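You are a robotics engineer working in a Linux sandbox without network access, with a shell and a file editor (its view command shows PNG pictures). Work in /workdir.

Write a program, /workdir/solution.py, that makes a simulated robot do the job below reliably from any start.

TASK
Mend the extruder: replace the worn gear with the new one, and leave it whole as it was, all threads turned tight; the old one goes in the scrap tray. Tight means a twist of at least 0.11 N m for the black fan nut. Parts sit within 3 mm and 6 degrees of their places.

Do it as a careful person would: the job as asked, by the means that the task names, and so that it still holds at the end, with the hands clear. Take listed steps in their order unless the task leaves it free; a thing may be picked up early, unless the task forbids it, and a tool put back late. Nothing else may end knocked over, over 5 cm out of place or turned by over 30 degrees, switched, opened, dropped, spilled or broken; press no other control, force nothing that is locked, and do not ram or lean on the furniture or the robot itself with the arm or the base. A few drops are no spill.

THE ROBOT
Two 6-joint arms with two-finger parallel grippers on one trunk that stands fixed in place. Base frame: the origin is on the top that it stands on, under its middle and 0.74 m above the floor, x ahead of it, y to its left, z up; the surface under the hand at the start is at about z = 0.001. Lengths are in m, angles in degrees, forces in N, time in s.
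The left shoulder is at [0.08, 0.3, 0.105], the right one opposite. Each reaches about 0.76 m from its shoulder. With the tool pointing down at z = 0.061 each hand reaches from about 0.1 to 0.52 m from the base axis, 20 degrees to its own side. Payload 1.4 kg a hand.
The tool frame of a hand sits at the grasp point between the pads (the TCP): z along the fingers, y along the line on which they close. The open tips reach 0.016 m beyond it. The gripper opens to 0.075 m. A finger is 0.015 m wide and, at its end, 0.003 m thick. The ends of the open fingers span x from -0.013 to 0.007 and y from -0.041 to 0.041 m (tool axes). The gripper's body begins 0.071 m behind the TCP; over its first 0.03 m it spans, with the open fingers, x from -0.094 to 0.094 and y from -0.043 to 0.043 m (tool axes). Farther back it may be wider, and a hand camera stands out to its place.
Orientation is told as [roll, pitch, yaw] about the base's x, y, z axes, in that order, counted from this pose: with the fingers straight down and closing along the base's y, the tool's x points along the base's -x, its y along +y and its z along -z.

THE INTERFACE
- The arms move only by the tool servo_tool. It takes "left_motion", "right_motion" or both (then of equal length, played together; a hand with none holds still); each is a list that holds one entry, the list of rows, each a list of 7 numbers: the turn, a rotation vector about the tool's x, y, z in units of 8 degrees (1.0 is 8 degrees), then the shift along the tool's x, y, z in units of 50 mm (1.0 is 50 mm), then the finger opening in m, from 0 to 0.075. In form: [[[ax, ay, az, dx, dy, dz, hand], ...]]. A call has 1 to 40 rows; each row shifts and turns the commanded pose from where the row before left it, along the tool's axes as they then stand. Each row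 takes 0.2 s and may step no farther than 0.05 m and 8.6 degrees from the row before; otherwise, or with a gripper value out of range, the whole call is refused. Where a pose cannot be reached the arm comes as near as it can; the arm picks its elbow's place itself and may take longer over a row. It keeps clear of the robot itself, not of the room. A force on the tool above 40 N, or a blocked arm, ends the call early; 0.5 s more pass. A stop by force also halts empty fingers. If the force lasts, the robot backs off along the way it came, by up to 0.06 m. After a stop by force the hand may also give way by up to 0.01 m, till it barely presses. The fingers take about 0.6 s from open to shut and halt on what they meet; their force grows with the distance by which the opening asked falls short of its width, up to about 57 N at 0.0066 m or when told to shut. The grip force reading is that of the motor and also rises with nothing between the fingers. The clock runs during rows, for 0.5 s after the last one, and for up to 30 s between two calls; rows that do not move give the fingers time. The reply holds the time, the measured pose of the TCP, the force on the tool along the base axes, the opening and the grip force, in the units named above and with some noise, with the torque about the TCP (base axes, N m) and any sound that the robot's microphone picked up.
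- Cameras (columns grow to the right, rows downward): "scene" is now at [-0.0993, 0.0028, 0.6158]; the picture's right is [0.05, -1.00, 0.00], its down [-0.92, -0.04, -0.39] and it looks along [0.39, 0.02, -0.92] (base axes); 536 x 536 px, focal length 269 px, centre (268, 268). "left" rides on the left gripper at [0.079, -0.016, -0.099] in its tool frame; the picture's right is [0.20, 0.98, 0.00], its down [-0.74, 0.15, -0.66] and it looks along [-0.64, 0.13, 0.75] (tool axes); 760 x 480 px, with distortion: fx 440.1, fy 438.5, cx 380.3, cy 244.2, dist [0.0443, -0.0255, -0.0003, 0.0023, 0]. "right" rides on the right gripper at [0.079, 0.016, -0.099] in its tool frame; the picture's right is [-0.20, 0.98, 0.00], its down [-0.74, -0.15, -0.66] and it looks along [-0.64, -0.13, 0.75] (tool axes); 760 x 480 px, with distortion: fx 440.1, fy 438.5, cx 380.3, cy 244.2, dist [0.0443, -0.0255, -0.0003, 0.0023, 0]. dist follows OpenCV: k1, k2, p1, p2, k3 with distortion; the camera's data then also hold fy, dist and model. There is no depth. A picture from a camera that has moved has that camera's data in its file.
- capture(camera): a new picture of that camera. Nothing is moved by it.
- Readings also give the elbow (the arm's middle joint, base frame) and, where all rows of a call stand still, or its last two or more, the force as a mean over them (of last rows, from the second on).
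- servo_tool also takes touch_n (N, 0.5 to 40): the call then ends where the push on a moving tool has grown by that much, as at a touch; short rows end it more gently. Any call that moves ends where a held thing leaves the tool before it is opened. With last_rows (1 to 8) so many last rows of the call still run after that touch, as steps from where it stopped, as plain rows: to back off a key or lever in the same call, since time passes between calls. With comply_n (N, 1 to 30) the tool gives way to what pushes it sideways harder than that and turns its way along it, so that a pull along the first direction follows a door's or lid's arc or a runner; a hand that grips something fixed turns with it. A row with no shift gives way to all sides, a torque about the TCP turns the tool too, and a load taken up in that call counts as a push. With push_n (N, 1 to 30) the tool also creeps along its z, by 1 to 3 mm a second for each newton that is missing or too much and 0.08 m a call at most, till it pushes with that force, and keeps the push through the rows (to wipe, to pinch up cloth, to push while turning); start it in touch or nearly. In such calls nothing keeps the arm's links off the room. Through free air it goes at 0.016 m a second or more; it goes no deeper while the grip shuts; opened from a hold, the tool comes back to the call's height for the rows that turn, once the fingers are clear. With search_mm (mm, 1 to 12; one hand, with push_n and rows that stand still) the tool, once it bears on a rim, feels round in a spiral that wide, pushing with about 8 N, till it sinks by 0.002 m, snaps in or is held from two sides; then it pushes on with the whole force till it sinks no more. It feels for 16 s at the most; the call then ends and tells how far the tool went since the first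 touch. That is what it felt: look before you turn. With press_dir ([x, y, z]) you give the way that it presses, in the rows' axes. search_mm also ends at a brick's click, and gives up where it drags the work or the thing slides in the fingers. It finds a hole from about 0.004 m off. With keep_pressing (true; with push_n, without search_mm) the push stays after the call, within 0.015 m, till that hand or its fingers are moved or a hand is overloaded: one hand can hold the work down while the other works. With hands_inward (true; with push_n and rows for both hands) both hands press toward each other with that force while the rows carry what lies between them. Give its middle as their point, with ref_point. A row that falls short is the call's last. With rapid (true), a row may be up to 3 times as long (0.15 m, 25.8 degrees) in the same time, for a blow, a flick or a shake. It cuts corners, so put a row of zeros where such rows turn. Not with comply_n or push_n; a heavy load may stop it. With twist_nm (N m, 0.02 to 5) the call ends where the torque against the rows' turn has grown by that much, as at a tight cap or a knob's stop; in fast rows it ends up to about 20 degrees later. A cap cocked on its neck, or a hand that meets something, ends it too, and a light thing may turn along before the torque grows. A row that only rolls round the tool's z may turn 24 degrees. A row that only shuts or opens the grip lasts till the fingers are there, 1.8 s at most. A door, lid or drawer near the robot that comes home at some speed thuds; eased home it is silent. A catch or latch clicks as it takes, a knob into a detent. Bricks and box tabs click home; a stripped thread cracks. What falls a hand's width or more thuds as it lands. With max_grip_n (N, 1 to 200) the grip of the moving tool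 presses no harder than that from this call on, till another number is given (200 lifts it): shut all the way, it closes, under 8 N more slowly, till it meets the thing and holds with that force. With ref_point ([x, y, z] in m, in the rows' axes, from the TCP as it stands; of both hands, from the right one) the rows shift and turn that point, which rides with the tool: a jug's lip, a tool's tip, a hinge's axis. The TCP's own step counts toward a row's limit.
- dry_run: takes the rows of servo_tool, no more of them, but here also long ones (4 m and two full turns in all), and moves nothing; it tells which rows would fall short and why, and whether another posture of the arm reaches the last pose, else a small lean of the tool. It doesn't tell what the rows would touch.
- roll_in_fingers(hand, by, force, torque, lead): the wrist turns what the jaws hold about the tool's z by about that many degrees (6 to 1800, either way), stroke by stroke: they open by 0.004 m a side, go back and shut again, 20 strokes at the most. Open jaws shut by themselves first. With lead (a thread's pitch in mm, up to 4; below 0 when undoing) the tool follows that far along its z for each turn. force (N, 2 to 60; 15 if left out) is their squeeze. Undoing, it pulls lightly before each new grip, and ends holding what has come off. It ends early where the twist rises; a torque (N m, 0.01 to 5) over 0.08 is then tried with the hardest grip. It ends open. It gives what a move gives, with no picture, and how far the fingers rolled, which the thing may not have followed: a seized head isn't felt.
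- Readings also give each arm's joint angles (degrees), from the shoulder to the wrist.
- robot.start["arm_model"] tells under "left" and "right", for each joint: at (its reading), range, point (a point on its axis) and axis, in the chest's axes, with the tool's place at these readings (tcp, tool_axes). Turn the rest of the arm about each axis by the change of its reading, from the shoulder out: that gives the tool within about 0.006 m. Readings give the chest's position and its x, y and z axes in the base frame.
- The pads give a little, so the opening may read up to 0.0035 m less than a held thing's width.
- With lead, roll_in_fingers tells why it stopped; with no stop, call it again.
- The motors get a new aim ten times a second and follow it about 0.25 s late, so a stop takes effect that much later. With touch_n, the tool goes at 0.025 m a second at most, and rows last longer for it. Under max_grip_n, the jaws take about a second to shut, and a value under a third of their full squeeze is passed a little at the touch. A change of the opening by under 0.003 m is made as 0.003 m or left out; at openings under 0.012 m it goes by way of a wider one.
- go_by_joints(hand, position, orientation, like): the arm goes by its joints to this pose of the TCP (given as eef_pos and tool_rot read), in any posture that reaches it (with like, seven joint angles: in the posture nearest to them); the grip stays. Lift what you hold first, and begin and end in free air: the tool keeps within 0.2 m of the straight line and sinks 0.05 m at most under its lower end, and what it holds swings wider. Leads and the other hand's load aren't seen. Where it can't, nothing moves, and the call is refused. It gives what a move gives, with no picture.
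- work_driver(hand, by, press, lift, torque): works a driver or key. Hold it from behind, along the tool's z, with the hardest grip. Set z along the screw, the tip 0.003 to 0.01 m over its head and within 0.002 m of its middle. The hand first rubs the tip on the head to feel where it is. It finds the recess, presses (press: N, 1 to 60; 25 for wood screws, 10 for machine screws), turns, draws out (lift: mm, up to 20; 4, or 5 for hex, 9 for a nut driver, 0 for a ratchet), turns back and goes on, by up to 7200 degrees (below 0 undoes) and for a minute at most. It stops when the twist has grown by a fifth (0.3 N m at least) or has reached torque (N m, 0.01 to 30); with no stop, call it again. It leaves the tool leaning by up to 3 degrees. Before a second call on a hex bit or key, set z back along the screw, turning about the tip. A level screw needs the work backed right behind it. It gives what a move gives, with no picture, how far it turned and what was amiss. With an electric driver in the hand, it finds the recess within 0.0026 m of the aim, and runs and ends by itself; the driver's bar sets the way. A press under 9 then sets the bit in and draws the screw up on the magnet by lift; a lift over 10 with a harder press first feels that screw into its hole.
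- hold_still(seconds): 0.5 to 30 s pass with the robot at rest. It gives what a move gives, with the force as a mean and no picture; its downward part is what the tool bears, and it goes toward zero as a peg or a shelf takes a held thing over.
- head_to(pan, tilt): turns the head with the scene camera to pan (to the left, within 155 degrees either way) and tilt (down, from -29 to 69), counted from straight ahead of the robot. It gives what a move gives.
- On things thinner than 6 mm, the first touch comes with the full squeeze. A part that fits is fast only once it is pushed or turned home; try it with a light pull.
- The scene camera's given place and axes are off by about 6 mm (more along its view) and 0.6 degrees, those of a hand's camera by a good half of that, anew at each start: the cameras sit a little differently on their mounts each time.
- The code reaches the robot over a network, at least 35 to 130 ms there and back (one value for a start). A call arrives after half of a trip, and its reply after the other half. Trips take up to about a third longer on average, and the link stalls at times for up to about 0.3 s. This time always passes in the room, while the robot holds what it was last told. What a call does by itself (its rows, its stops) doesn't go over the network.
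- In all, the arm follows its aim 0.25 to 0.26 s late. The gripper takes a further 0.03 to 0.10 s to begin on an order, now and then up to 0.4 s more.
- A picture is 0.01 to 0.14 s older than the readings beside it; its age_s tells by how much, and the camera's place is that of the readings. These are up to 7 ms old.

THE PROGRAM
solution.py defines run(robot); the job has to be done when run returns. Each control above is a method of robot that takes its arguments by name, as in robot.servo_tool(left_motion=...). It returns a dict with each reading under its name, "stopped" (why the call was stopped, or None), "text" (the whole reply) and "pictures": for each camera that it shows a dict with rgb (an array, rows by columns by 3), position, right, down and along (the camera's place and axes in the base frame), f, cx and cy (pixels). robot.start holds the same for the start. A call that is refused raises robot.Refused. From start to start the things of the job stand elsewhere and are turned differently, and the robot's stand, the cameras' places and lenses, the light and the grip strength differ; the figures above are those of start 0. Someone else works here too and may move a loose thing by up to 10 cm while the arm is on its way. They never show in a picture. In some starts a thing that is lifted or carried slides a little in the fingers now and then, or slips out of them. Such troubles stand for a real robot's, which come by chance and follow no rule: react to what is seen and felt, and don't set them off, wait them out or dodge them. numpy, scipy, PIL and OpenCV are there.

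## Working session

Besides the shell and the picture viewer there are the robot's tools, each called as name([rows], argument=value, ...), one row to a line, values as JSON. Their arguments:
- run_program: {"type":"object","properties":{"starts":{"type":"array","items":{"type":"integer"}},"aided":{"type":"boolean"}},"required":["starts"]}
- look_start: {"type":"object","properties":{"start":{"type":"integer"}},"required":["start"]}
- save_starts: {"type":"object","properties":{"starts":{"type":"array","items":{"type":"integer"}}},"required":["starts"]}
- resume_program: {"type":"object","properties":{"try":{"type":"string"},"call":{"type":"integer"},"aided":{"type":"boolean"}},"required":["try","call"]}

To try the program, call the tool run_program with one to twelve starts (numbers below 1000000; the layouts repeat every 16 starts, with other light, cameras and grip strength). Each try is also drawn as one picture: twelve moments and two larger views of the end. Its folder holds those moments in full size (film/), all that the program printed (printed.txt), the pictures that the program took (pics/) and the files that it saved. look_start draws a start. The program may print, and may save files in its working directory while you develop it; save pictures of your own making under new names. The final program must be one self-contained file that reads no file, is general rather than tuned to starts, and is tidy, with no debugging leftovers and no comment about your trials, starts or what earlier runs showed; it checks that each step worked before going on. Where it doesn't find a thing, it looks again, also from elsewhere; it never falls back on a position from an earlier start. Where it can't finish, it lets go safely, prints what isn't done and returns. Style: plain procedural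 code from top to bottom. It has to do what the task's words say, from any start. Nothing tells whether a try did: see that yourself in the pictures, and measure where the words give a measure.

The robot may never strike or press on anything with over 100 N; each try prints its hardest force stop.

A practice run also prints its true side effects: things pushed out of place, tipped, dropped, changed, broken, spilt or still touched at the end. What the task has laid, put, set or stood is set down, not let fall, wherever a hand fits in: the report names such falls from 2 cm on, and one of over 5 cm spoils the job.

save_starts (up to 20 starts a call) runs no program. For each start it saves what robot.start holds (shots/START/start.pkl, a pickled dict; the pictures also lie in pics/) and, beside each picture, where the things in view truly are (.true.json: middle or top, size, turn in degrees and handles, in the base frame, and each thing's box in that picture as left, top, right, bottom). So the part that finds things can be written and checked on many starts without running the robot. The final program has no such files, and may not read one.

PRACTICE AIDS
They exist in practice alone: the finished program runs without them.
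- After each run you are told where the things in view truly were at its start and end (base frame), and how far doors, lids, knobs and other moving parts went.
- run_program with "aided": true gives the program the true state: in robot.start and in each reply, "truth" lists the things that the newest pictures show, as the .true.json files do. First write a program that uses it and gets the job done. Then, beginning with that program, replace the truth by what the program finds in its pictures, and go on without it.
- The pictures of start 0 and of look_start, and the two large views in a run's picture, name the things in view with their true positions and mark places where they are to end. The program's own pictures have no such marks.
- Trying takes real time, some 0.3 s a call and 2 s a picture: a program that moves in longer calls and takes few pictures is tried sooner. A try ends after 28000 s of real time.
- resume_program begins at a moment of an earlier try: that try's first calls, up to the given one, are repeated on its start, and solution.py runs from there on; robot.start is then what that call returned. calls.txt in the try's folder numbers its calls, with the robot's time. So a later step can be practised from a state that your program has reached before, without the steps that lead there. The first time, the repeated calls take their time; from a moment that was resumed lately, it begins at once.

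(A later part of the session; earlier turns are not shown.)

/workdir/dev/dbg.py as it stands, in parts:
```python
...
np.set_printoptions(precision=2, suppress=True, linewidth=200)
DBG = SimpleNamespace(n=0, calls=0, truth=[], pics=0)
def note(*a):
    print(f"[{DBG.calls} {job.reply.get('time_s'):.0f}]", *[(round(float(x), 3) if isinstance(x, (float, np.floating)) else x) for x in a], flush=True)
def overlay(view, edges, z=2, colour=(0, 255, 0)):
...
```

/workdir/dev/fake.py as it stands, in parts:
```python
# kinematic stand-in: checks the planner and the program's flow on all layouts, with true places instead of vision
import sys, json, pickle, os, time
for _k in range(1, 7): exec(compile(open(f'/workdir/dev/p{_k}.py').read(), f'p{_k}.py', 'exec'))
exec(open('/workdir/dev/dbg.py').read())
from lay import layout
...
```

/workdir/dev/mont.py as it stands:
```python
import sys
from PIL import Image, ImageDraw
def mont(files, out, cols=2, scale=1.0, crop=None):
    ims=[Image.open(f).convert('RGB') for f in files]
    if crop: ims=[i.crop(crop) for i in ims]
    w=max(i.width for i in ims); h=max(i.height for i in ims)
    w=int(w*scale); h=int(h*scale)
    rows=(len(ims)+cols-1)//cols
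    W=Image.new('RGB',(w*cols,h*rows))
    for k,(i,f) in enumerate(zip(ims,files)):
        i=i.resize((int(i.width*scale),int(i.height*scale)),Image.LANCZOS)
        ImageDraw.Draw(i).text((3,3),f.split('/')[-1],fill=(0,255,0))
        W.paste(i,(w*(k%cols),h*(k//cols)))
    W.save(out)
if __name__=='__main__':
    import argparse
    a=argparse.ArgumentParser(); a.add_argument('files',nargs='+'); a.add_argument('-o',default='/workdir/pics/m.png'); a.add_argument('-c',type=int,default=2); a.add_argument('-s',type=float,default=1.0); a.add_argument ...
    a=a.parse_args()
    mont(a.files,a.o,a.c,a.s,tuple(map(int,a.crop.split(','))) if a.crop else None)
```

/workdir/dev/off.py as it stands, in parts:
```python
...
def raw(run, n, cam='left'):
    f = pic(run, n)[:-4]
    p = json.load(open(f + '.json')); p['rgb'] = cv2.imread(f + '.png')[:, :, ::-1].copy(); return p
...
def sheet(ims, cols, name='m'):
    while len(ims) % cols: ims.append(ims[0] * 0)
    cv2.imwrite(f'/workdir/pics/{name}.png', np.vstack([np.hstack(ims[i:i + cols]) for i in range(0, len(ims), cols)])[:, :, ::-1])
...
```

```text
[327 661] park at [-160.  120.    1.] 77.486
[329 666]    swing -0.108
[329 666]    by size [-0.29 -0.68  0.83] 
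[329 666] hold fan guard 0.964 [-0.01  0.01  0.03] [0.   0.01 0.06] at [-160.02  119.66   22.92] tilt 0.321
[329 666]      truth fan guard [-156.   116.5   18. ] -13.0 1
[331 669] lower 26.2 tip [-160.1   120.88   16.05] yaw 77.7 F [-0.1 -1.5  0.3] Mz 0.03 g 0.04 32.3 stopped in row 2 (right hand): touch
[332 670] lower 25.7 tip [-159.17  120.11   15.57] yaw 78.0 F [-0.2 -1.5  0.6] Mz -0.02 g 0.04 32.1 stopped in row 2 (right hand): touch
the hand is not clear: something is in the way of the fan guard

start 27: the program ran to its end; ended at 1106 s after 617 calls; force stops 0; side effects: none; picture: runs/012_start27/film.png
truly, at the start (base frame, m): new gear middle [0.105, -0.027, 0.007], turned 4.0 degrees; extruder cover middle [0.305, 0.067, 0.082], turned -90.0 degrees; heat sink middle [0.305, 0.068, 0.091], turned -90.0 degrees; cooling fan middle [0.305, 0.068, 0.102], turned -90.0 degrees; fan guard middle [0.305, 0.068, 0.11], turned -90.0 degrees; black fan nut middle [0.321, 0.051, 0.119], turned -90.0 degrees; black fan nut middle [0.289, 0.084, 0.119], turned -90.0 degrees; scrap tray top [0.355, -0.123, 0.006], turned 14.0 degrees; stepper driver middle [0.37, -0.292, 0.014], turned -90.0 degrees; stepper driver middle [0.43, -0.292, 0.014], turned -90.0 degrees; stepper driver middle [0.37, -0.237, 0.014], turned -90.0 degrees; stepper driver middle [0.43, -0.237, 0.014], turned -90.0 degrees; plug-in relay middle [0.305, -0.293, 0.017], turned -90.0 degrees; plug-in relay middle [0.305, -0.238, 0.017], turned -90.0 degrees; scrap tray middle [0.355, -0.123, 0.013], turned 14.0 degrees; processor module middle [0.22, -0.377, 0.009], turned -90.0 degrees
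truly, at the end (base frame, m): new gear middle [0.305, 0.068, 0.062], turned 57.0 degrees; extruder cover middle [0.304, 0.068, 0.082], turned -90.0 degrees; heat sink middle [0.238, 0.168, 0.008], turned -78.0 degrees; cooling fan middle [0.148, 0.046, 0.005], turned -162.0 degrees; fan guard middle [0.389, 0.163, 0.005], turned -113.0 degrees; black fan nut middle [0.288, 0.198, 0.008], turned -68.0 degrees; black fan nut middle [0.337, 0.198, 0.008], turned -89.0 degrees; worn gear middle [0.363, -0.129, 0.013], turned -78.0 degrees; scrap tray top [0.355, -0.123, 0.006], turned 14.0 degrees; folded teal t-shirt middle [0.215, 0.609, 0.031], turned -89.0 degrees; yellow fuse middle [0.28, -0.628, 0.017], turned -90.0 degrees; red fuse middle [0.235, -0.628, 0.017], turned -90.0 degrees; terminal block middle [0.335, -0.627, 0.018], turned -90.0 degrees; folded teal t-shirt middle [0.218, 0.613, 0.01], turned -91.0 degrees; terminal block middle [0.387, -0.627, 0.018], turned -90.0 degrees; display module middle [0.22, -0.467, 0.01], turned -90.0 degrees
ISHAP there is no clear way to go
[601 1068]    spot heat sink [-67.23 100.91   1.  ] 12.272 0.832 True True [133.29 115.28  97.22]
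[601 1068]    spot heat sink [-69.68  89.9    1.  ] 12.492 0.63 False True [132.37 114.68  95.88]
[601 1068]    spot heat sink [-74.63 113.13   1.  ] 12.358 0.511 False True [128.06 110.38  92.26]
[601 1068]    spot heat sink [-53.6  103.86   1.  ] 12.314 0.522 False True [129.16 113.04  95.72]
[601 1068]      truth heat sink [-67.  100.5   2.5] -78.0 0
[603 1070]    spot heat sink [-66.16 100.35   1.  ] 11.982 0.832 True True [166.63 146.95 126.43]
[603 1070]    spot heat sink [-55.1  102.68   1.  ] 11.749 0.511 False True [180.49 162.43 140.39]
[603 1070]    spot heat sink [-63.37  86.95   1.  ] 11.901 0.522 False True [183.5  163.76 141.13]
[603 1070]    spot heat sink [-68.79 113.49   1.  ] 11.459 0.598 False True [159.39 140.82 120.38]
[603 1070]      truth heat sink [-67.  100.5   2.5] -78.0 0
[605 1078]    spot heat sink [-69.89 102.99   1.  ] 12.846 0.761 True True [133.05 119.63 104.14]
[605 1078]    spot heat sink [-67.08  89.97   1.  ] 12.64 0.505 False True [130.68 116.76 103.16]
[605 1078]      truth heat sink [-67.  100.5   2.5] -78.0 0
[607 1082]    spot heat sink [78.79 96.04  1.  ] 156.823 0.533 True True [179.56 139.39  40.63]
[607 1082]    spot heat sink [-68.41 100.42   1.  ] 12.048 0.639 True True [1. 1. 1.]
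[607 1082]      truth heat sink [-67.  100.5   2.5] -78.0 0
[609 1084]    spot heat sink [-70.13 101.89   1.  ] 11.911 0.598 True True [1. 1. 1.]
[609 1084]      truth heat sink [-67.  100.5   2.5] -78.0 0
[609 1084] NOWAY [0.27 0.27 0.14] -8.838 0.186 [0.02 0.15 0.12] -11.83 12.0 [np.float64(-0.44), np.float64(-0.44), np.float64(-1.81), np.float64(-2.04), np.float64(-0.18), np.float64(-0.18), np.float64(-0.5), np.float64(-1.21)]
there is no clear way to go; trying again
[609 1084] MISHAP there is no clear way to go
[613 1095]    spot heat sink [-67.57 100.65   1.  ] 12.281 0.842 True True [136.81 118.66  99.76]
[613 1095]    spot heat sink [-69.19  86.38   1.  ] 12.449 0.511 False True [147.69 127.53 106.89]
[613 1095]    spot heat sink [-53.62 103.65   1.  ] 12.158 0.522 False True [138.09 121.69 103.02]
[613 1095]    spot heat sink [-11.19  -4.51   1.  ] -0.129 0.793 False True [31.16 26.32 19.5 ]
[613 1095]      truth heat sink [-67.  100.5   2.5] -78.0 0
Stopped: the fingers cannot get at the heat sink. Not done: heat sink to seat, fan to seat, fan guard to seat, far nut to seat, near nut to seat

start 29: the program ran to its end; ended at 1023 s after 576 calls; force stops 0; side effects: none; picture: runs/012_start29/film.png
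truly, at the start (base frame, m): extruder cover middle [0.305, 0.067, 0.082], turned -90.0 degrees; heat sink middle [0.305, 0.068, 0.091], turned -90.0 degrees; cooling fan middle [0.305, 0.068, 0.102], turned -90.0 degrees; fan guard middle [0.305, 0.068, 0.11], turned -90.0 degrees; black fan nut middle [0.321, 0.051, 0.119], turned -90.0 degrees; black fan nut middle [0.289, 0.084, 0.119], turned -90.0 degrees; scrap tray top [0.396, 0.02, 0.006], turned 81.0 degrees; stepper driver middle [0.37, -0.292, 0.014], turned -90.0 degrees; stepper driver middle [0.43, -0.292, 0.014], turned -90.0 degrees; stepper driver middle [0.37, -0.237, 0.014], turned -90.0 degrees; stepper driver middle [0.43, -0.237, 0.014], turned -90.0 degrees; plug-in relay middle [0.305, -0.293, 0.017], turned -90.0 degrees; plug-in relay middle [0.305, -0.238, 0.017], turned -90.0 degrees; processor module middle [0.22, -0.377, 0.009], turned -90.0 degrees; leaflet middle [0.619, -0.452, 0.133], turned -90.0 degrees; leaflet middle [0.602, 0.082, 0.133], turned -95.0 degrees
truly, at the end (base frame, m): new gear middle [0.305, 0.068, 0.062], turned 72.0 degrees; extruder cover middle [0.306, 0.068, 0.082], turned -90.0 degrees; heat sink middle [0.139, 0.014, 0.006], turned -167.0 degrees; cooling fan middle [0.228, -0.029, 0.007], turned -155.0 degrees; fan guard middle [0.393, 0.157, 0.005], turned -114.0 degrees; black fan nut middle [0.345, 0.188, 0.008], turned -90.0 degrees; worn gear middle [0.412, 0.031, 0.013], turned 4.0 degrees; scrap tray top [0.396, 0.02, 0.006], turned 81.0 degrees; folded teal t-shirt middle [0.215, 0.609, 0.031], turned -89.0 degrees; yellow fuse middle [0.28, -0.628, 0.017], turned -90.0 degrees; red fuse middle [0.235, -0.628, 0.017], turned -90.0 degrees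; terminal block middle [0.335, -0.627, 0.018], turned -90.0 degrees; folded teal t-shirt middle [0.218, 0.613, 0.01], turned -91.0 degrees; display module middle [0.22, -0.467, 0.01], turned -90.0 degrees; terminal block middle [0.387, -0.627, 0.018], turned -90.0 degrees; terminal block middle [0.439, -0.627, 0.018], turned -90.0 degrees
      truth extruder cover [ 1.   0.5 78. ] -90.0 0
[545 958]    spot cover [87.55 89.21  1.  ] 66.094 0.779 True True [140.85 119.79  42.14]
[545 958]      truth extruder cover [ 1.   0.5 78. ] -90.0 0
[547 962]      truth extruder cover [ 1.   0.5 78. ] -90.0 0
[549 968]    spot cover [85.35 88.06  1.  ] 65.648 0.557 True True [220.91 212.95 137.96]
[551 975]    spot cover [ -74.66 -102.92    1.  ] 24.658 0.624 True True [248.07 248.   247.81]
[551 975]      truth extruder cover [ 1.   0.5 78. ] -90.0 0
[551 975] NOWAY [0.14 0.09 0.12] -110.743 11.671 [0.01 0.16 0.12] -14.863 12.0 [np.float64(-3.09), np.float64(-3.09), np.float64(-4.04), np.float64(-4.5), np.float64(-0.13), np.float64(-0.13), np.float64(-1.66), np.float64(-1.9)]
there is no clear way to go; trying again
[551 975] MISHAP there is no clear way to go
[554 980] sight 0.434 [-0.22  1.22  3.09] [ 0.69  0.58 -0.58]
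[554 980]      truth extruder cover [ 1.   0.5 78. ] -90.0 0
[556 983] sight 0.466 [ 0.5  -1.63 -1.06] [ 0.37  0.48 -0.21]
[556 983]      truth extruder cover [ 1.   0.5 78. ] -90.0 0
[558 986] sight 0.464 [ 0.54 -0.18  0.15] [-0.12  0.5  -0.28]
[558 986]      truth extruder cover [ 1.   0.5 78. ] -90.0 0
[560 991] sight 0.335 [ 0.29 -0.26 -1.51] [ 0.36 -0.05 -0.14]
[560 991]      truth extruder cover [ 1.   0.5 78. ] -90.0 0
[562 996]    spot cover [-75.37 -96.15   1.  ] 24.882 0.864 True True [159.71 153.35 137.07]
[562 996]      truth extruder cover [ 1.   0.5 78. ] -90.0 0
[564 1000]    spot cover [88.02 90.34  1.  ] 65.849 0.754 True True [211.82 191.13  67.95]
[564 1000]      truth extruder cover [ 1.   0.5 78. ] -90.0 0
[566 1002]    spot cover [ -73.35 -101.4     1.  ] 24.685 0.689 True True [257.41 257.43 257.35]
[566 1002]    spot cover [-16.64 -42.42   1.  ] -0.373 0.522 False True [257.45 243.56 181.36]
[566 1002]      truth extruder cover [ 1.   0.5 78. ] -90.0 0
[568 1006]      truth extruder cover [ 1.   0.5 78. ] -90.0 0
[570 1011]    spot cover [ 18.9  -41.84   1.  ] 0.132 0.565 False True [127.08  94.12  74.35]
[570 1011]      truth extruder cover [ 1.   0.5 78. ] -90.0 0
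[572 1014]    spot cover [87.86 89.47  1.  ] 66.125 0.779 True True [139.76 119.05  41.21]
[572 1014]    spot cover [ 23.08 -29.49   1.  ] -0.096 0.643 False True [57.79  6.77  5.75]
[572 1014]      truth extruder cover [ 1.   0.5 78. ] -90.0 0
Stopped: the fingers cannot get at the cover. Not done: cover to seat, heat sink to seat, fan to seat, fan guard to seat, far nut to seat, near nut to seat
```

```bash
cd /workdir
python3 - <<'E'
p=open('/workdir/dev/dbg.py').read()
p=p.replace("for x in a], flush=True)","for x in a], flush=True, file=LOGFILE)")
p=p.replace("DBG = SimpleNamespace","import sys\nLOGFILE = sys.stdout if os.path.exists('/workdir/dev/p1.py') and os.getcwd() == '/workdir/dev' else open('log.txt', 'w')\nDBG = SimpleNamespace")
open('/workdir/dev/dbg.py','w').write(p)
E
for s in 16 17 18 19 20 21 22 23 24 25 27 29; do echo "== $s: $(grep -m1 'round fan guard' runs/012_start$s/printed.txt | sed 's/.*tip//; s/yaw.*//') | $(grep -m1 'hold fan guard' runs/012_start$s/printed.txt | sed 's/.*at \[/[/') $(grep -A1 -m1 'hold fan guard' runs/012_start$s/printed.txt | tail -1 | sed 's/.*guard//') || $(grep -m1 'round bearing' runs/012_start$s/printed.txt | sed 's/.*tip//; s/yaw.*//') | $(grep -m1 'hold bearing' runs/012_start$s/printed.txt | sed 's/.*at \[/[/') $(grep -A1 -m1 'hold bearing' runs/012_start$s/printed.txt | tail -1 | sed 's/.*bearing//') $(grep -m1 'grasp fan guard' runs/012_start$s/printed.txt | sed 's/.*guard//') $(grep -m1 'grasp bearing' runs/012_start$s/printed.txt | sed 's/.*bearing//')"; done; grep -h "EXP" runs/012_start*/printed.txt | grep -v "touch" | cut -c1-120
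```

```text
== 16:  [  0.19   0.35 107.54]  | [  0.16   1.06 131.99] tilt 0.203  [ -1.    0.5 132. ] -90.0 0 ||  [-0.09  0.12 69.54]  | [ -0.57  -1.01 130.48] tilt 3.83  [  0.    0.5 130. ] -72.0 4  (0, 0)  (-50, 0)
== 17:  [ -0.22  -0.15 108.39]  | [  0.62  -0.51 131.46] tilt 0.107  [ -0.   -0.5 132. ] -90.0 0 ||  [ 0.67 -1.07 71.4 ]  | [  0.03  -0.03 132.36] tilt 0.101  [ -0.   -0.5 133. ] -90.0 0  (0, 0)  (-50, 0)
== 18:  [  0.39   0.46 109.  ]  | [  0.74   0.11 132.34] tilt 0.088  [ -0.   -0.5 132. ] -90.0 0 ||  [ 0.   -0.16 71.41]  | [ -0.6   -0.26 130.62] tilt 3.659  [ -0.    0.5 130. ] -88.0 4  (0, 6)  (-50, 0)
== 19:  [  0.36   0.15 110.02]  | [  0.21  -1.2  131.88] tilt 0.172  [ -0.   -1.5 132. ] -90.0 0 ||  [-0.17  0.37 70.7 ]  | [ -1.04  -0.34 131.4 ] tilt 3.642  [ -2.    0.5 131. ] -72.0 4  (0, 6)  (-50, 0)
== 20:  [  0.75   0.36 110.  ]  | [  0.95  -0.06 132.17] tilt 0.062  [ -0.    0.5 132. ] -90.0 0 ||  [ 0.47 -0.24 70.84]  | [ -0.85   1.03 130.3 ] tilt 3.67  [ -1.    0.5 131. ] -90.0 4  (0, 12)  (-50, 0)
== 21:  [ -0.18   0.12 107.68]  | [  0.48   0.73 130.84] tilt 0.19  [ -1.   -0.5 131. ] -91.0 0 ||  [ 0.    1.08 70.34]  | [  0.1    0.18 130.84] tilt 4.053  [  0.    1.5 131. ] -73.0 4  (0, 0)  (-50, 0)
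== 22:  [  1.35  -0.02 108.39]  | [ -0.19  -0.01 132.13] tilt 0.145  [ -0.   -0.5 132. ] -90.0 1 ||  [-0.21 -0.31 71.4 ]  | [  0.27  -0.58 132.94] tilt 0.243  [  1.   -1.5 132. ] -90.0 0  (0, 0)  (-50, 0)
== 23:  [ -0.16   0.05 107.74]  | [ -0.25   0.64 131.99] tilt 0.151  [ -0.    0.5 133. ] -90.0 0 ||  |    (0, 0)  (-50, 0)
== 24:  [  0.02  -0.22 108.18]  | [ -0.14  -0.09 131.99] tilt 0.077  [  0.    0.5 133. ] -90.0 0 ||  [ 0.06  0.18 70.77]  | [ -1.72  -0.78 130.44] tilt 3.706  [ -2.   -0.5 131. ] -72.0 3  (0, 0)  (-50, 0)
== 25:  [  0.33   0.18 108.04]  | [  1.29   0.06 132.66] tilt 0.057  [ -0.   -0.5 133. ] -90.0 0 ||  |    (0, 6)  (-50, 0)
== 27:  [  0.98  -0.6  110.34]  | [ -0.81  -0.45 127.13] tilt 2.674  [ -0.   -0.5 131. ] -90.0 0 ||  [ 0.85  0.33 70.74]  | [  0.88  -0.17 129.35] tilt 3.869  [  2.   -0.5 129. ] -90.0 4  (0, 6)  (-50, 0)
== 29:  [  0.26   0.46 108.8 ]  | [ -1.39   0.14 129.83] tilt 2.237  [  1.    0.5 133. ] -90.0 0 ||  [ 0.91 -0.57 71.78]  | [  0.89  -1.24 132.44] tilt 7.596  [  2.   -1.5 131. ] -88.0 7  (0, 6)  (-50, 0)
[353 690] EXP 2 feel_builtin True 19.2 [ 0.43 -0.16 69.47] [-0.3 -1.   1.7]
[365 710] EXP 3 feel_round False 12.1 [-2.9  -1.52 80.01] [ 1.6 -1.5  6.8]
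[374 732] EXP 4 feel_builtin True 12.6 [-0.97 -0.52 69.7 ] [1.3 0.3 0.3]
[386 750] EXP 5 feel_round True 9.9 [ 1.85 -2.1  73.09] [-0.6 -0.2  1.2]
[395 775] EXP 6 feel_builtin True 15.3 [ 1.87 -1.38 69.04] [ 0.5 -1.2  2.7]
[355 649] EXP 3 feel_round False 11.9 [-2.54 -0.68 79.9 ] [ 1.7 -1.8  8.3]
[364 670] EXP 4 feel_builtin True 12.9 [-0.74 -1.5  68.4 ] [ 0.   0.3 -0.1]
[376 691] EXP 5 feel_round False 11.9 [ 0.52 -3.97 79.54] [ 1.7 -1.9  9.3]
[385 716] EXP 6 feel_builtin False 17.2 [ 8.3  -3.38 79.11] [0.4 2.1 4.4]
[354 664] EXP 2 feel_builtin True 12.8 [-0.75 -0.58 69.32] [0.7 0.9 0.2]
[365 681] EXP 3 feel_round True 9.7 [-0.44 -1.45 67.91] [ 2.7 -1.   5.7]
[374 707] EXP 4 feel_builtin True 17.7 [-0.79 -0.98 69.34] [0.7 0.  0.3]
[386 728] EXP 5 feel_round False 11.9 [-0.22 -3.55 79.73] [0.1 0.7 6.1]
[395 750] EXP 6 feel_builtin True 13.5 [-0.18 -1.07 67.83] [ 1.3 -0.6  1.3]
[364 662] EXP 2 feel_builtin True 19.2 [-1.26 -3.37 67.96] [ 6.7 -0.5  8.3]
[367 696] EXP 3 feel_round False 12.1 [-2.58 -0.64 78.7 ] [ 1.9 -0.5  7.9]
[376 717] EXP 4 feel_builtin True 12.1 [ 2.14 -0.52 67.88] [-0.1 -0.3 -0.9]
[386 736] EXP 5 feel_round False 12.1 [-1.02 -2.46 79.35] [1.9 1.  7.4]
[395 748] EXP 6 feel_builtin True 4.0 [ 0.51 -0.   67.95] [-1.1 -0.2  0.3]
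[363 663] EXP 2 feel_builtin True 14.1 [-0.21 -0.58 68.27] [ 1.3 -0.6  0.9]
[375 684] EXP 3 feel_round False 12.0 [-4.26 -1.14 80.3 ] [-1.1  0.   4.3]
[384 706] EXP 4 feel_builtin True 13.2 [-0.78 -1.62 68.67] [-0.8  0.2 -0.4]
[394 720] EXP 5 feel_round True 6.8 [-0.14 -1.4  76.73] [ 0.8  0.  -0.2]
[403 745] EXP 6 feel_builtin False 17.1 [10.6  -2.96 79.06] [ 1.6 -0.3  4.6]
[359 664] EXP 0 feel_builtin True 17.2 [-3.47 13.71 77.86] [-2.   1.   0.8]
[372 686] EXP 1 feel_round True 12.8 [ 0.43 -1.16 71.57] [0.2 0.4 0.4]
[381 712] EXP 2 feel_builtin True 17.2 [-7.02 12.15 77.47] [ 1.2 -2.2  7.2]
[393 732] EXP 3 feel_round False 12.0 [-1.28 -2.92 80.6 ] [-1.2  1.   5.3]
[403 758] EXP 4 feel_builtin True 17.2 [-7.48  9.73 77.19] [ 3.8 -0.1  7.9]
[415 779] EXP 5 feel_round False 11.9 [-0.14 -2.87 80.69] [0.5 0.4 3.9]
[424 804] EXP 6 feel_builtin True 17.1 [11.87 -9.25 76.79] [-0.2  1.   8.4]
[355 659] EXP 1 feel_round False 12.0 [ 1.28 -0.11 81.19] [ 0.9 -0.5  4.8]
[363 679] EXP 2 feel_builtin True 12.8 [-1.08 -0.23 69.9 ] [-0.1 -0.2 -0.2]
[375 698] EXP 3 feel_round True 12.6 [-0.87 -0.57 69.21] [ 2.3 -0.9  6.1]
[383 717] EXP 4 feel_builtin True 12.0 [-1.76 -0.18 70.23] [ 0.4  0.5 -0.8]
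[394 736] EXP 5 feel_round False 11.8 [-1.13 -2.46 80.43] [ 0.8 -1.4  7.9]
[402 758] EXP 6 feel_builtin True 15.2 [-0.59  0.14 69.11] [ 0.5 -1.3  0.9]
```

```bash
cd /workdir && f(){ sed 's/stopped in row/STOP/; s/(\(left\|right\) hand)//; s/ F \[.*\] Mz/ Mz/' | cut -c1-135; }; awk '/DONE bearing seat/{f=1} f' runs/012_start18/printed.txt | grep -v "swing\|by size" | head -24 | f; echo; awk '/DONE cover seat/{f=1} f' runs/012_start27/printed.txt | grep -v "swing\|by size"| head -16 | f; echo; awk '/DONE worn gear tray/{f=1} f' runs/012_start17/printed.txt | head -22 | f; grep -m3 "heat sink not\|MISHAP" runs/012_start27/printed.txt
```

```text
[493 885] DONE bearing seat
[493 885] checkpoint 493
[496 891]    spot cover [ 56.82 187.7   -0.41] 82.189 0.937 False True [168.62  44.04  33.03]
[496 891]      truth extruder cover [ 61.  187.5   2. ] -99.0 0
[499 896] lower 10.5 tip [ 57.01 187.53   1.77] yaw -7.9 Mz 0.01 g 0.06 0.2 STOP 5 : touch
[500 897] lower 10.4 tip [ 56.93 187.39   1.68] yaw -8.0 Mz 0.02 g 0.06 0.1 STOP 2 : touch
[500 897] level 1.416 believed -0.409
[501 897]    spot cover [ 55.39 186.96   1.42] 82.153 0.852 False True [137.75  35.79  26.17]
[501 897]      truth extruder cover [ 61.  187.5   2. ] -99.0 0
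[504 900] round cover tip [ 55.3  186.18   4.46] yaw -7.7 Mz -0.01 g 0.06 0.0 
[507 903] hold cover 0.83 [ 0.42 -0.19  0.08] [-0.02  0.01  0.32] at [ 55.91 185.09  12.  ] tilt 0.122
[507 903]      truth extruder cover [ 61.  186.5  13. ] -98.0 0
[509 908] sight 0.774 [0.7  0.49 0.48] [-0.2   0.38  0.01]
[509 908] hold cover 0.766 [-0.03 -0.02 -0.05] [0.   0.   0.06] at [ -0.23  -0.17 133.31] tilt 0.884
[509 908]      truth extruder cover [  1.   -0.5 132. ] -90.0 1
[512 912] at mouth tip [  0.11   0.04 131.02] yaw 0.6 Mz -0.01 g 0.041 27.6 
[513 913] lower 0.0 tip [ -0.64   0.41 120.93] yaw 0.6 Mz 0.01 g 0.041 27.9 
[514 916] lower 4.6 tip [-1.69  0.23 82.51] yaw 0.5 Mz 0.01 g 0.041 27.8 STOP 11 : touch
[515 917] lower 4.6 tip [-1.52  0.51 82.5 ] yaw 0.6 Mz 0.01 g 0.041 27.5 STOP 2 : touch
[515 917] let go at 79.597
[518 921] sight 0.441 [1.15 0.23 0.5 ] [-0.06  0.33 -0.13]
[518 921]      truth extruder cover [-0.   0.5 78. ] -90.0 0
[520 924] sight 0.456 [ 1.28 -0.93 -0.67] [ 0.5   0.1  -0.09]
[520 924]      truth extruder cover [-0.   0.5 78. ] -90.0 0

[559 992] DONE cover seat
[559 992] checkpoint 559
[562 998]    spot heat sink [-66.53  97.91   1.  ] 12.218 0.913 False True [108.99  94.07  78.01]
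[562 998]      truth heat sink [-67.  100.5   2.5] -78.0 0
[566 1004] lower 8.6 tip [-66.63  97.47   1.29] yaw 12.0 Mz -0.03 g 0.059 0.1 STOP 7 : touch
[567 1006] lower 8.7 tip [-66.76  97.56   1.39] yaw 12.0 Mz -0.02 g 0.059 0.2 STOP 2 : touch
[567 1006] level 1.074 believed 1.0
[568 1006]    spot heat sink [-72.92  94.86   1.07] 12.039 0.616 False True [86.01 73.11 59.62]
[568 1006]    spot heat sink [-55.8   98.45   1.07] 12.051 0.549 False True [94.72 81.44 66.74]
[568 1006]      truth heat sink [-67.  100.5   2.5] -78.0 0
the heat sink is not where it was; trying again
[568 1006] MISHAP the heat sink is not where it was
[573 1011]    spot heat sink [-67.56 100.15   1.  ] 12.11 0.842 True True [129.63 111.43  93.04]
[573 1011]    spot heat sink [-69.59  85.81   1.  ] 12.396 0.549 False True [132.86 114.05  95.72]
[573 1011]    spot heat sink [-56.15 102.61   1.  ] 12.249 0.549 False True [138.43 119.51 101.87]
[573 1011]    spot heat sink [-75.14 112.42   1.  ] 12.006 0.582 False True [129.77 111.78  93.09]

[423 765] DONE worn gear tray
[423 765] checkpoint 423
[426 770]    spot new gear [-126.62   20.86    1.  ] 0.0 0.689 False True [143.13  99.97  35.41]
[426 770]      truth new gear [-128.    24.5    1. ] 1.0 7
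[428 774] lower 11.7 tip [-126.64   20.14    3.69] yaw -61.2 Mz 0.0 g 0.028 0.0 STOP 7 : touch
[429 775] lower 11.8 tip [-126.85   20.45    3.81] yaw -61.2 Mz 0.0 g 0.028 0.2 STOP 2 : touch
[429 775] level 4.107 believed 1.0
[430 775]      truth new gear [-128.    24.5    1. ] 1.0 7
the new gear is not where it was; trying again
[430 775] MISHAP the new gear is not where it was
[435 782]    spot new gear [-127.04   22.54    1.  ] 0.0 0.77 False True [171.37 119.98  43.77]
[435 782]    spot new gear [-29.78   5.04   1.  ] 0.0 0.517 False True [200.2  165.26 109.19]
[435 782]      truth new gear [-128.    24.5    1. ] 1.0 7
[438 786]    spot new gear [-127.6    20.31    1.  ] 0.0 0.662 False True [143.54 100.38  35.49]
[438 786]      truth new gear [-128.    24.5    1. ] 1.0 7
[440 790] lower 11.5 tip [-128.08   20.98    3.48] yaw -61.2 Mz 0.01 g 0.028 0.0 STOP 7 : touch
[441 791] lower 11.5 tip [-128.18   20.98    3.48] yaw -61.2 Mz -0.03 g 0.028 0.0 STOP 2 : touch
[441 791] level 3.762 believed 1.0
[442 791]    spot new gear [-129.05   21.31    3.76] 0.0 0.514 False True [78.59 54.19 16.25]
[442 791]      truth new gear [-128.    24.5    1. ] 1.0 7
the new gear is not where it was; trying again
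[442 791] MISHAP the new gear is not where it was
[309 584] MISHAP the heat sink is not where it was
[568 1006] MISHAP the heat sink is not where it was
[584 1036] MISHAP the heat sink is not where it was
```

```bash
cd /workdir/dev && python3 - <<'E'
from off import *
ims=[]
for run,call in (('012_start18',518),('012_start27',568),('012_start17',430),('012_start17',426),('012_start27',309),('012_start27',562)):
    r=raw(run,call)['rgb']; ims.append(cv2.resize(r[30:310,220:540],None,fx=2,fy=2,interpolation=cv2.INTER_CUBIC))
sheet(ims,3)
E
```

```text
(no output)
```

View /workdir/pics/m.png

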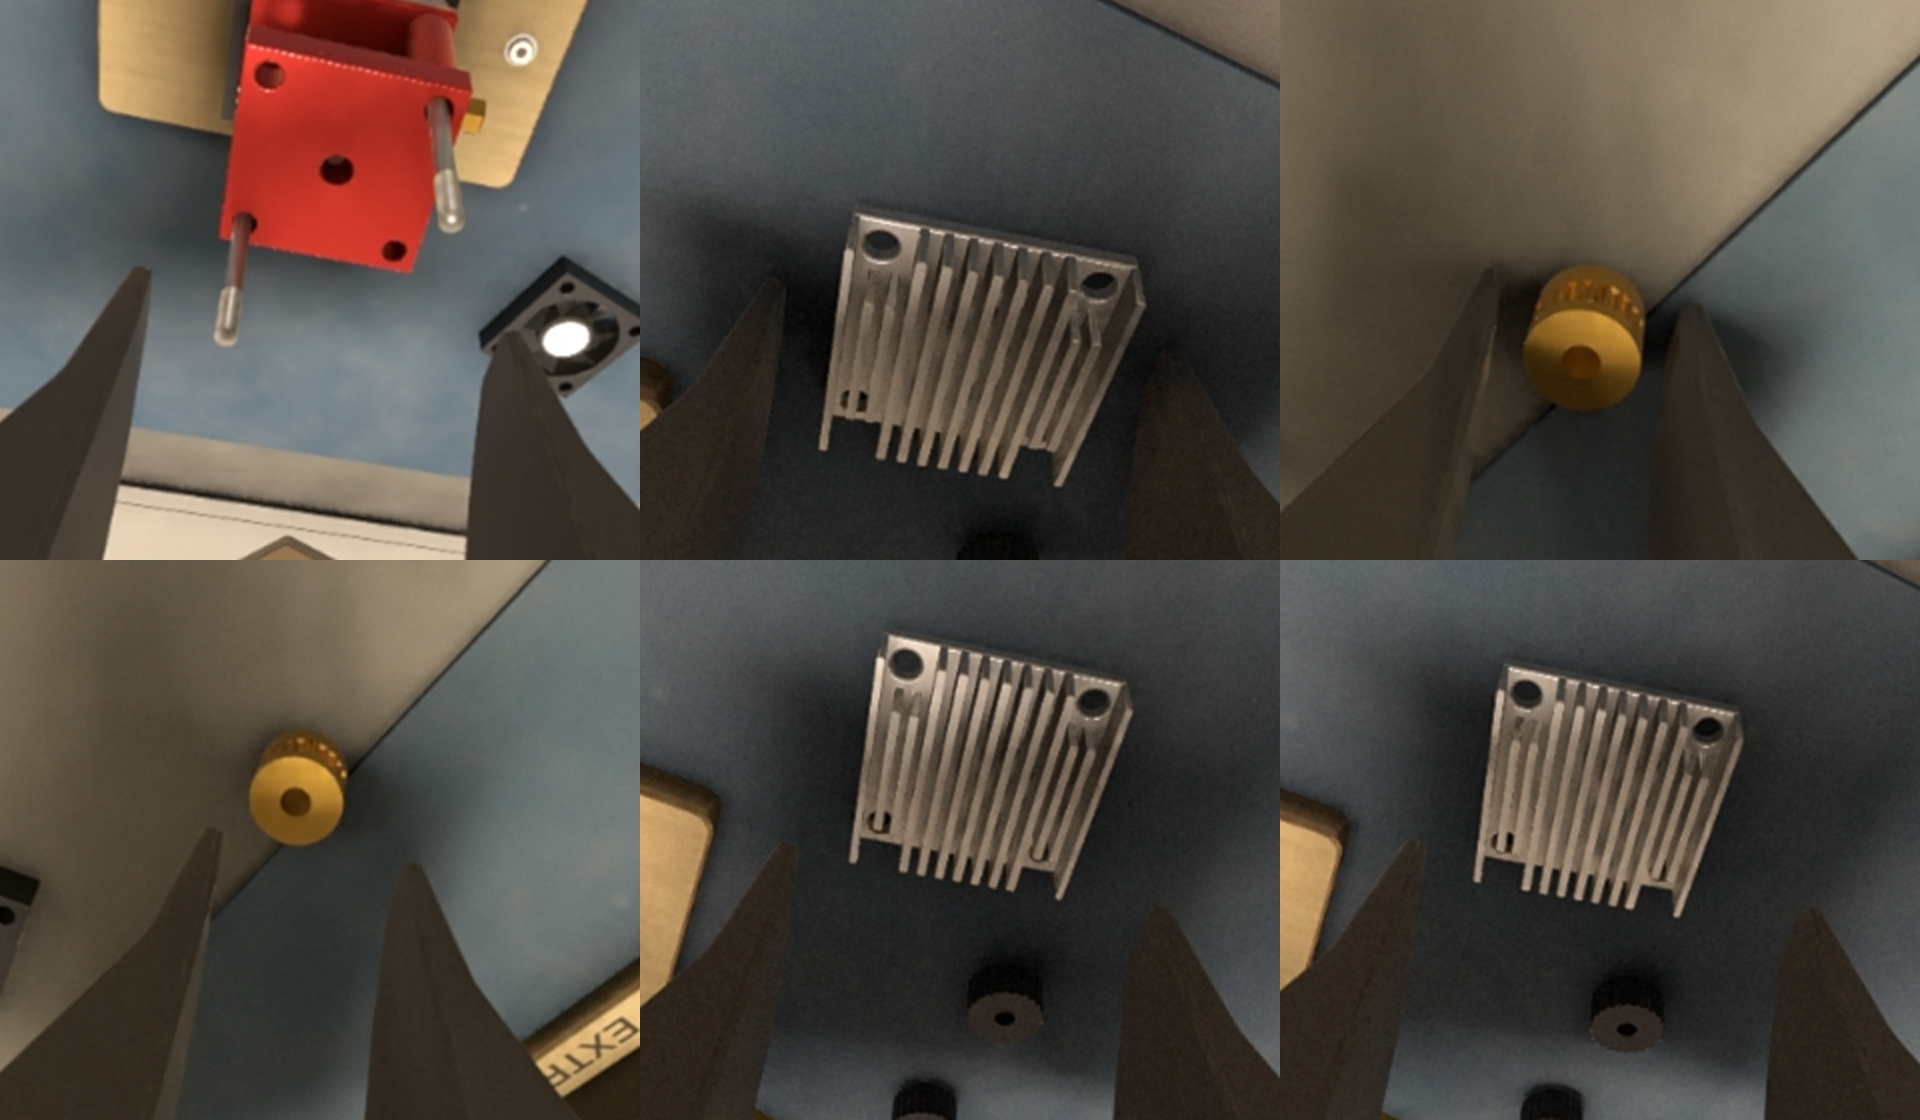

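```bash
cd /workdir && for s in 27 29; do grep -m1 -B3 -A6 "hold fan guard" runs/012_start$s/printed.txt | cut -c1-140; done; python3 dev/mont.py $(ls runs/012_start27/fit_*hold.jpg | sed -n 3,4p) $(ls runs/012_start29/fit_*hold.jpg | sed -n 5,6p) $(ls runs/012_start27/fit_*hold.jpg | sed -n 5,6p) -c 3 -s 1 --crop 120,120,560,560; echo; grep -h -B1 "by size" runs/012_start*/printed.txt | grep -c slid; for k in "new gear" "worn gear" bearing nut guard " fan " sink cover; do echo -n "$k: "; grep -h -B2 "hold .*$k" runs/012_start*/printed.txt | grep swing | awk '{s+=$NF; q+=$NF*$NF; n++} END {printf "n %d mean %.2f rms %.2f; ", n, s/n, sqrt(q/n)}'; grep -h "hold .*$k" runs/012_start*/printed.txt | sed 's/.*hold [a-z ]*//' | awk '{print $1}' | sort -n | head -4 | tr '\n' ' '; echo; done
```

```text
[255 506] round fan guard tip [  0.98  -0.6  110.34] yaw 0.1 F [ 1.4 -1.1 -0.3] Mz -0.01 g 0.055 0.1 
[258 509]    swing -2.333
[258 509]    by size [-2.81 -0.02 -1.78] slid
[258 509] hold fan guard 0.901 [-0.66  0.38 -4.01] [-0.   -2.33  0.27] at [ -0.81  -0.45 127.13] tilt 2.674
[258 509]      truth fan guard [ -0.   -0.5 131. ] -90.0 0
[258 509] park at [ 80. 100.   1.] -22.854
[260 513]    swing -0.054
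[260 513]    by size [-1.9   0.38  2.52] 
[260 513] hold fan guard 0.975 [-0.01  0.04  0.07] [ 0.01 -0.    0.05] at [ 77.73 101.69  25.02] tilt 0.301
[260 513]      truth fan guard [79.  97.5 28. ] -113.0 1
[250 508] round fan guard tip [  0.26   0.46 108.8 ] yaw 0.0 F [ 0.7 -0.4  0.3] Mz 0.02 g 0.055 0.1 
[253 511]    swing -2.181
[253 511]    by size [-0.59  0.05 -2.06] slid
[253 511] hold fan guard 0.879 [-0.04  0.12 -2.42] [-0.04 -2.18  0.23] at [ -1.39   0.14 129.83] tilt 2.237
[253 511]      truth fan guard [  1.    0.5 133. ] -90.0 0
[253 511] park at [90. 90.  1.] -23.893
[255 515]    swing 0.047
[255 515]    by size [-0.35  0.09  0.49] 
[255 515] hold fan guard 0.98 [0.02 0.02 0.02] [-0.01  0.01  0.01] at [89.13 90.37 23.39] tilt 0.318
[255 515]      truth fan guard [89.  88.5 25. ] -114.0 1

16
new gear: n 22 mean 0.26 rms 0.92; 0.681 0.727 0.808 0.809 
worn gear: n 14 mean 0.25 rms 0.44; 0.87 0.891 0.915 0.938 
bearing: n 141 mean -1.19 rms 2.73; 0.521 0.521 0.542 0.562 
nut: n 48 mean -0.40 rms 0.59; 0.722 0.75 0.795 0.8 
guard: n 48 mean -0.28 rms 0.54; 0.768 0.849 0.854 0.857 
 fan : 
sink: n 20 mean 0.01 rms 0.29; 0.684 0.728 0.73 0.764 
cover: n 31 mean -0.12 rms 0.48; 0.719 0.75 0.753 0.758 awk: cmd. line:1: fatal: division by zero attempted
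```

View /workdir/pics/m.png

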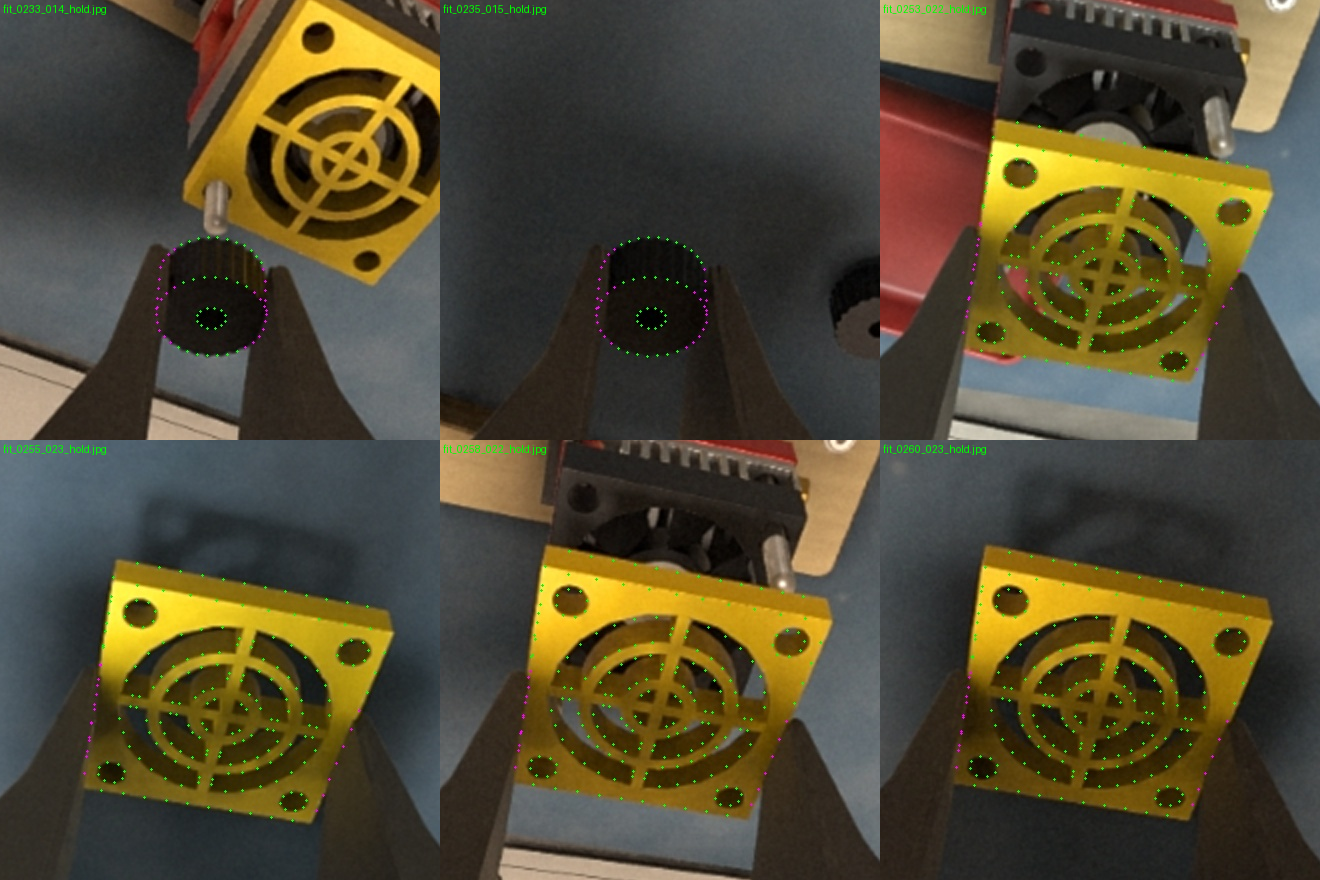

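```bash
cd /workdir && f(){ sed 's/stopped in row/STOP/; s/(\(left\|right\) hand)//; s/ Mz.*//' | cut -c1-135; }; for s in 27 29; do grep -m1 -B7 "round fan guard" runs/012_start$s/printed.txt | f;  grep -m1 -B7 "round fan tip" runs/012_start$s/printed.txt | f; grep -m1 -A4 "round fan tip" runs/012_start$s/printed.txt | tail -3 | f; echo; done; grep -h -A1 "slid" runs/012_start*/printed.txt | grep hold | cut -c1-100;  python3 dev/mont.py $(ls runs/012_start27/fit_025*sight.jpg runs/012_start27/fit_024*sight.jpg | tail -1) $(ls runs/012_start27/fit_024*thr.jpg runs/012_start27/fit_025*thr.jpg| tail -1) -c 2 -s 1.3 2>/dev/null
```

```text
[246 488]      truth fan guard [ -0.   -0.5 107. ] -90.0 0
[248 491] sight 0.704 [-1.66 -0.81 -0.49] [-0.27 -0.69 -0.48]
[248 491]      truth fan guard [ -0.   -0.5 107. ] -90.0 0
[250 496] sight 0.673 [ 4.05 -0.39 -1.69] [-0.05  0.01  0.69]
[250 496]    threaded fan guard [  0.21   0.03 106.67] 1.684 0.981
[250 496]      truth fan guard [ -0.   -0.5 107. ] -90.0 0
[253 504] lower -0.9 tip [ -0.25   0.21 108.22] yaw -0.1 F [ 1.4 -0.9  0. ]
[255 506] round fan guard tip [  0.98  -0.6  110.34] yaw 0.1 F [ 1.4 -1.1 -0.3]
[266 520] checkpoint 266
[269 524] sight 0.594 [-2.02  0.87  1.8 ] [-0.08  0.08 -0.23]
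[269 524]      truth cooling fan [-0.  -0.5 97. ] -90.0 0
[271 528] sight 0.571 [ 4.42 -0.23  0.32] [0.32 2.   0.12]
[271 528]    threaded fan [ 0.12 -0.   97.38] 0.456 0.887
[271 528]      truth cooling fan [-0.  -0.5 97. ] -90.0 0
[277 537] lower 0.3 tip [ -0.9    1.69 100.4 ] yaw 0.1 F [ 1.1 -1.3  0.9]
[279 540] round fan tip [ 0.06 -0.19 99.92] yaw -0.3 F [ 0.3 -0.4  0. ]
[282 543]    by size [-2.41  0.09  0.16] slid
[282 543] hold fan 0.853 [-0.67  0.45 -1.75] [ 0.02 -0.   -0.14] at [ -0.34  -1.76 131.33] tilt 0.081
[282 543]      truth cooling fan [ -1.   -1.5 133. ] -90.0 0

[238 486]      truth fan guard [ -0.   -0.5 107. ] -90.0 0
[240 489] sight 0.66 [-1.12 -0.58 -0.69] [-0.19 -0.67 -0.57]
[240 489]      truth fan guard [ -0.   -0.5 107. ] -90.0 0
[242 494] sight 0.643 [ 3.91 -0.07 -2.23] [-0.12  0.63  0.75]
[242 494]    threaded fan guard [  0.11  -0.06 106.28] 1.359 0.981
[242 494]      truth fan guard [ -0.   -0.5 107. ] -90.0 0
[248 506] lower -0.3 tip [ -0.54   0.64 108.79] yaw 0.0 F [ 2.2 -1.6  0.7]
[250 508] round fan guard tip [  0.26   0.46 108.8 ] yaw 0.0 F [ 0.7 -0.4  0.3]
[261 521] checkpoint 261
[264 526] sight 0.549 [-2.37  1.14  2.24] [-0.15 -0.6  -0.43]
[264 526]      truth cooling fan [-0.  -0.5 97. ] -90.0 0
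[266 529] sight 0.567 [ 4.47 -1.45  0.4 ] [0.44 2.26 0.22]
[266 529]    threaded fan [ 0.14  0.01 97.36] 0.388 0.873
[266 529]      truth cooling fan [-0.  -0.5 97. ] -90.0 0
[270 536] lower 0.8 tip [  1.41   0.06 100.97] yaw -0.4 F [ 0.5 -0.6  1.2]
[272 539] round fan tip [ 0.16 -0.6  99.67] yaw 0.0 F [-1.   0.8 -0.5]
[275 542]    by size [-1.03  0.18  0.26] 
[275 542] hold fan 0.89 [-0.65  0.25 -0.16] [-0.03  0.    0.2 ] at [ -0.42   0.12 132.12] tilt 0.185
[275 542]      truth cooling fan [ -0.    0.5 133. ] -90.0 0

[234 501] hold far nut 0.829 [-0.28 -0.64  1.27] [-0.  0.  0.] at [-20.07 129.48  25.31] tilt 0.366
[270 553] hold fan 0.929 [ 0.52 -0.12  1.76] [ 0.   -0.   -0.07] at [  1.01  -0.72 134.03] tilt 0.29
[289 582] hold heat sink 0.822 [ 0.28 -0.05  1.62] [-0.    0.    0.13] at [ -0.49  -0.67 134.27] til
[125 264] hold near nut 0.8 [ 0.83 -0.09  1.77] [-0. -0. -0.] at [-15.55  13.62 133.94] tilt 0.788
[420 782] hold worn gear 0.978 [ 0.37 -0.54  1.41] [-0.  0. -0.] at [  1.3   -1.74 132.72] tilt 3.81
[321 590] hold cover 0.805 [0.29 0.06 1.73] [ 0.02 -0.   -0.17] at [  0.19  -0.85 133.59] tilt 0.192
[313 619] hold cover 0.856 [ 0.13 -0.06 -1.98] [ 0.1   0.   -0.31] at [ -0.56   0.92 130.17] tilt 0.
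[298 577] hold cover 0.783 [ 0.42 -0.09  1.9 ] [-0.    0.    0.24] at [ -0.11   0.31 133.41] tilt 0.
[515 896] hold cover 0.852 [ 0.45 -0.42  1.74] [-0.01  0.    0.04] at [  16.58 -122.8    15.67] tilt
[122 248] hold near nut 0.722 [ 0.71 -0.1   1.57] [ 0.  0. -0.] at [-15.59  14.4  134.04] tilt 0.623
[258 509] hold fan guard 0.901 [-0.66  0.38 -4.01] [-0.   -2.33  0.27] at [ -0.81  -0.45 127.13] til
[282 543] hold fan 0.853 [-0.67  0.45 -1.75] [ 0.02 -0.   -0.14] at [ -0.34  -1.76 131.33] tilt 0.08
[450 837] hold worn gear 0.979 [ 0.32 -0.38  1.25] [ 0. -0.  0.] at [  0.71  -0.01 132.24] tilt 7.48
[253 511] hold fan guard 0.879 [-0.04  0.12 -2.42] [-0.04 -2.18  0.23] at [ -1.39   0.14 129.83] til
[312 600] hold cover 0.75 [0.38 0.06 1.37] [-0.03  0.    0.18] at [  0.48  -0.7  132.55] tilt 0.302
[335 630] hold bearing 0.78 [ 0.35 -0.65  1.27] [ 0. -0. -0.] at [  0.89  -1.24 132.44] tilt 7.596ls: cannot access 'runs/012_start27/fit_024*thr.jpg': No such file or directory
```

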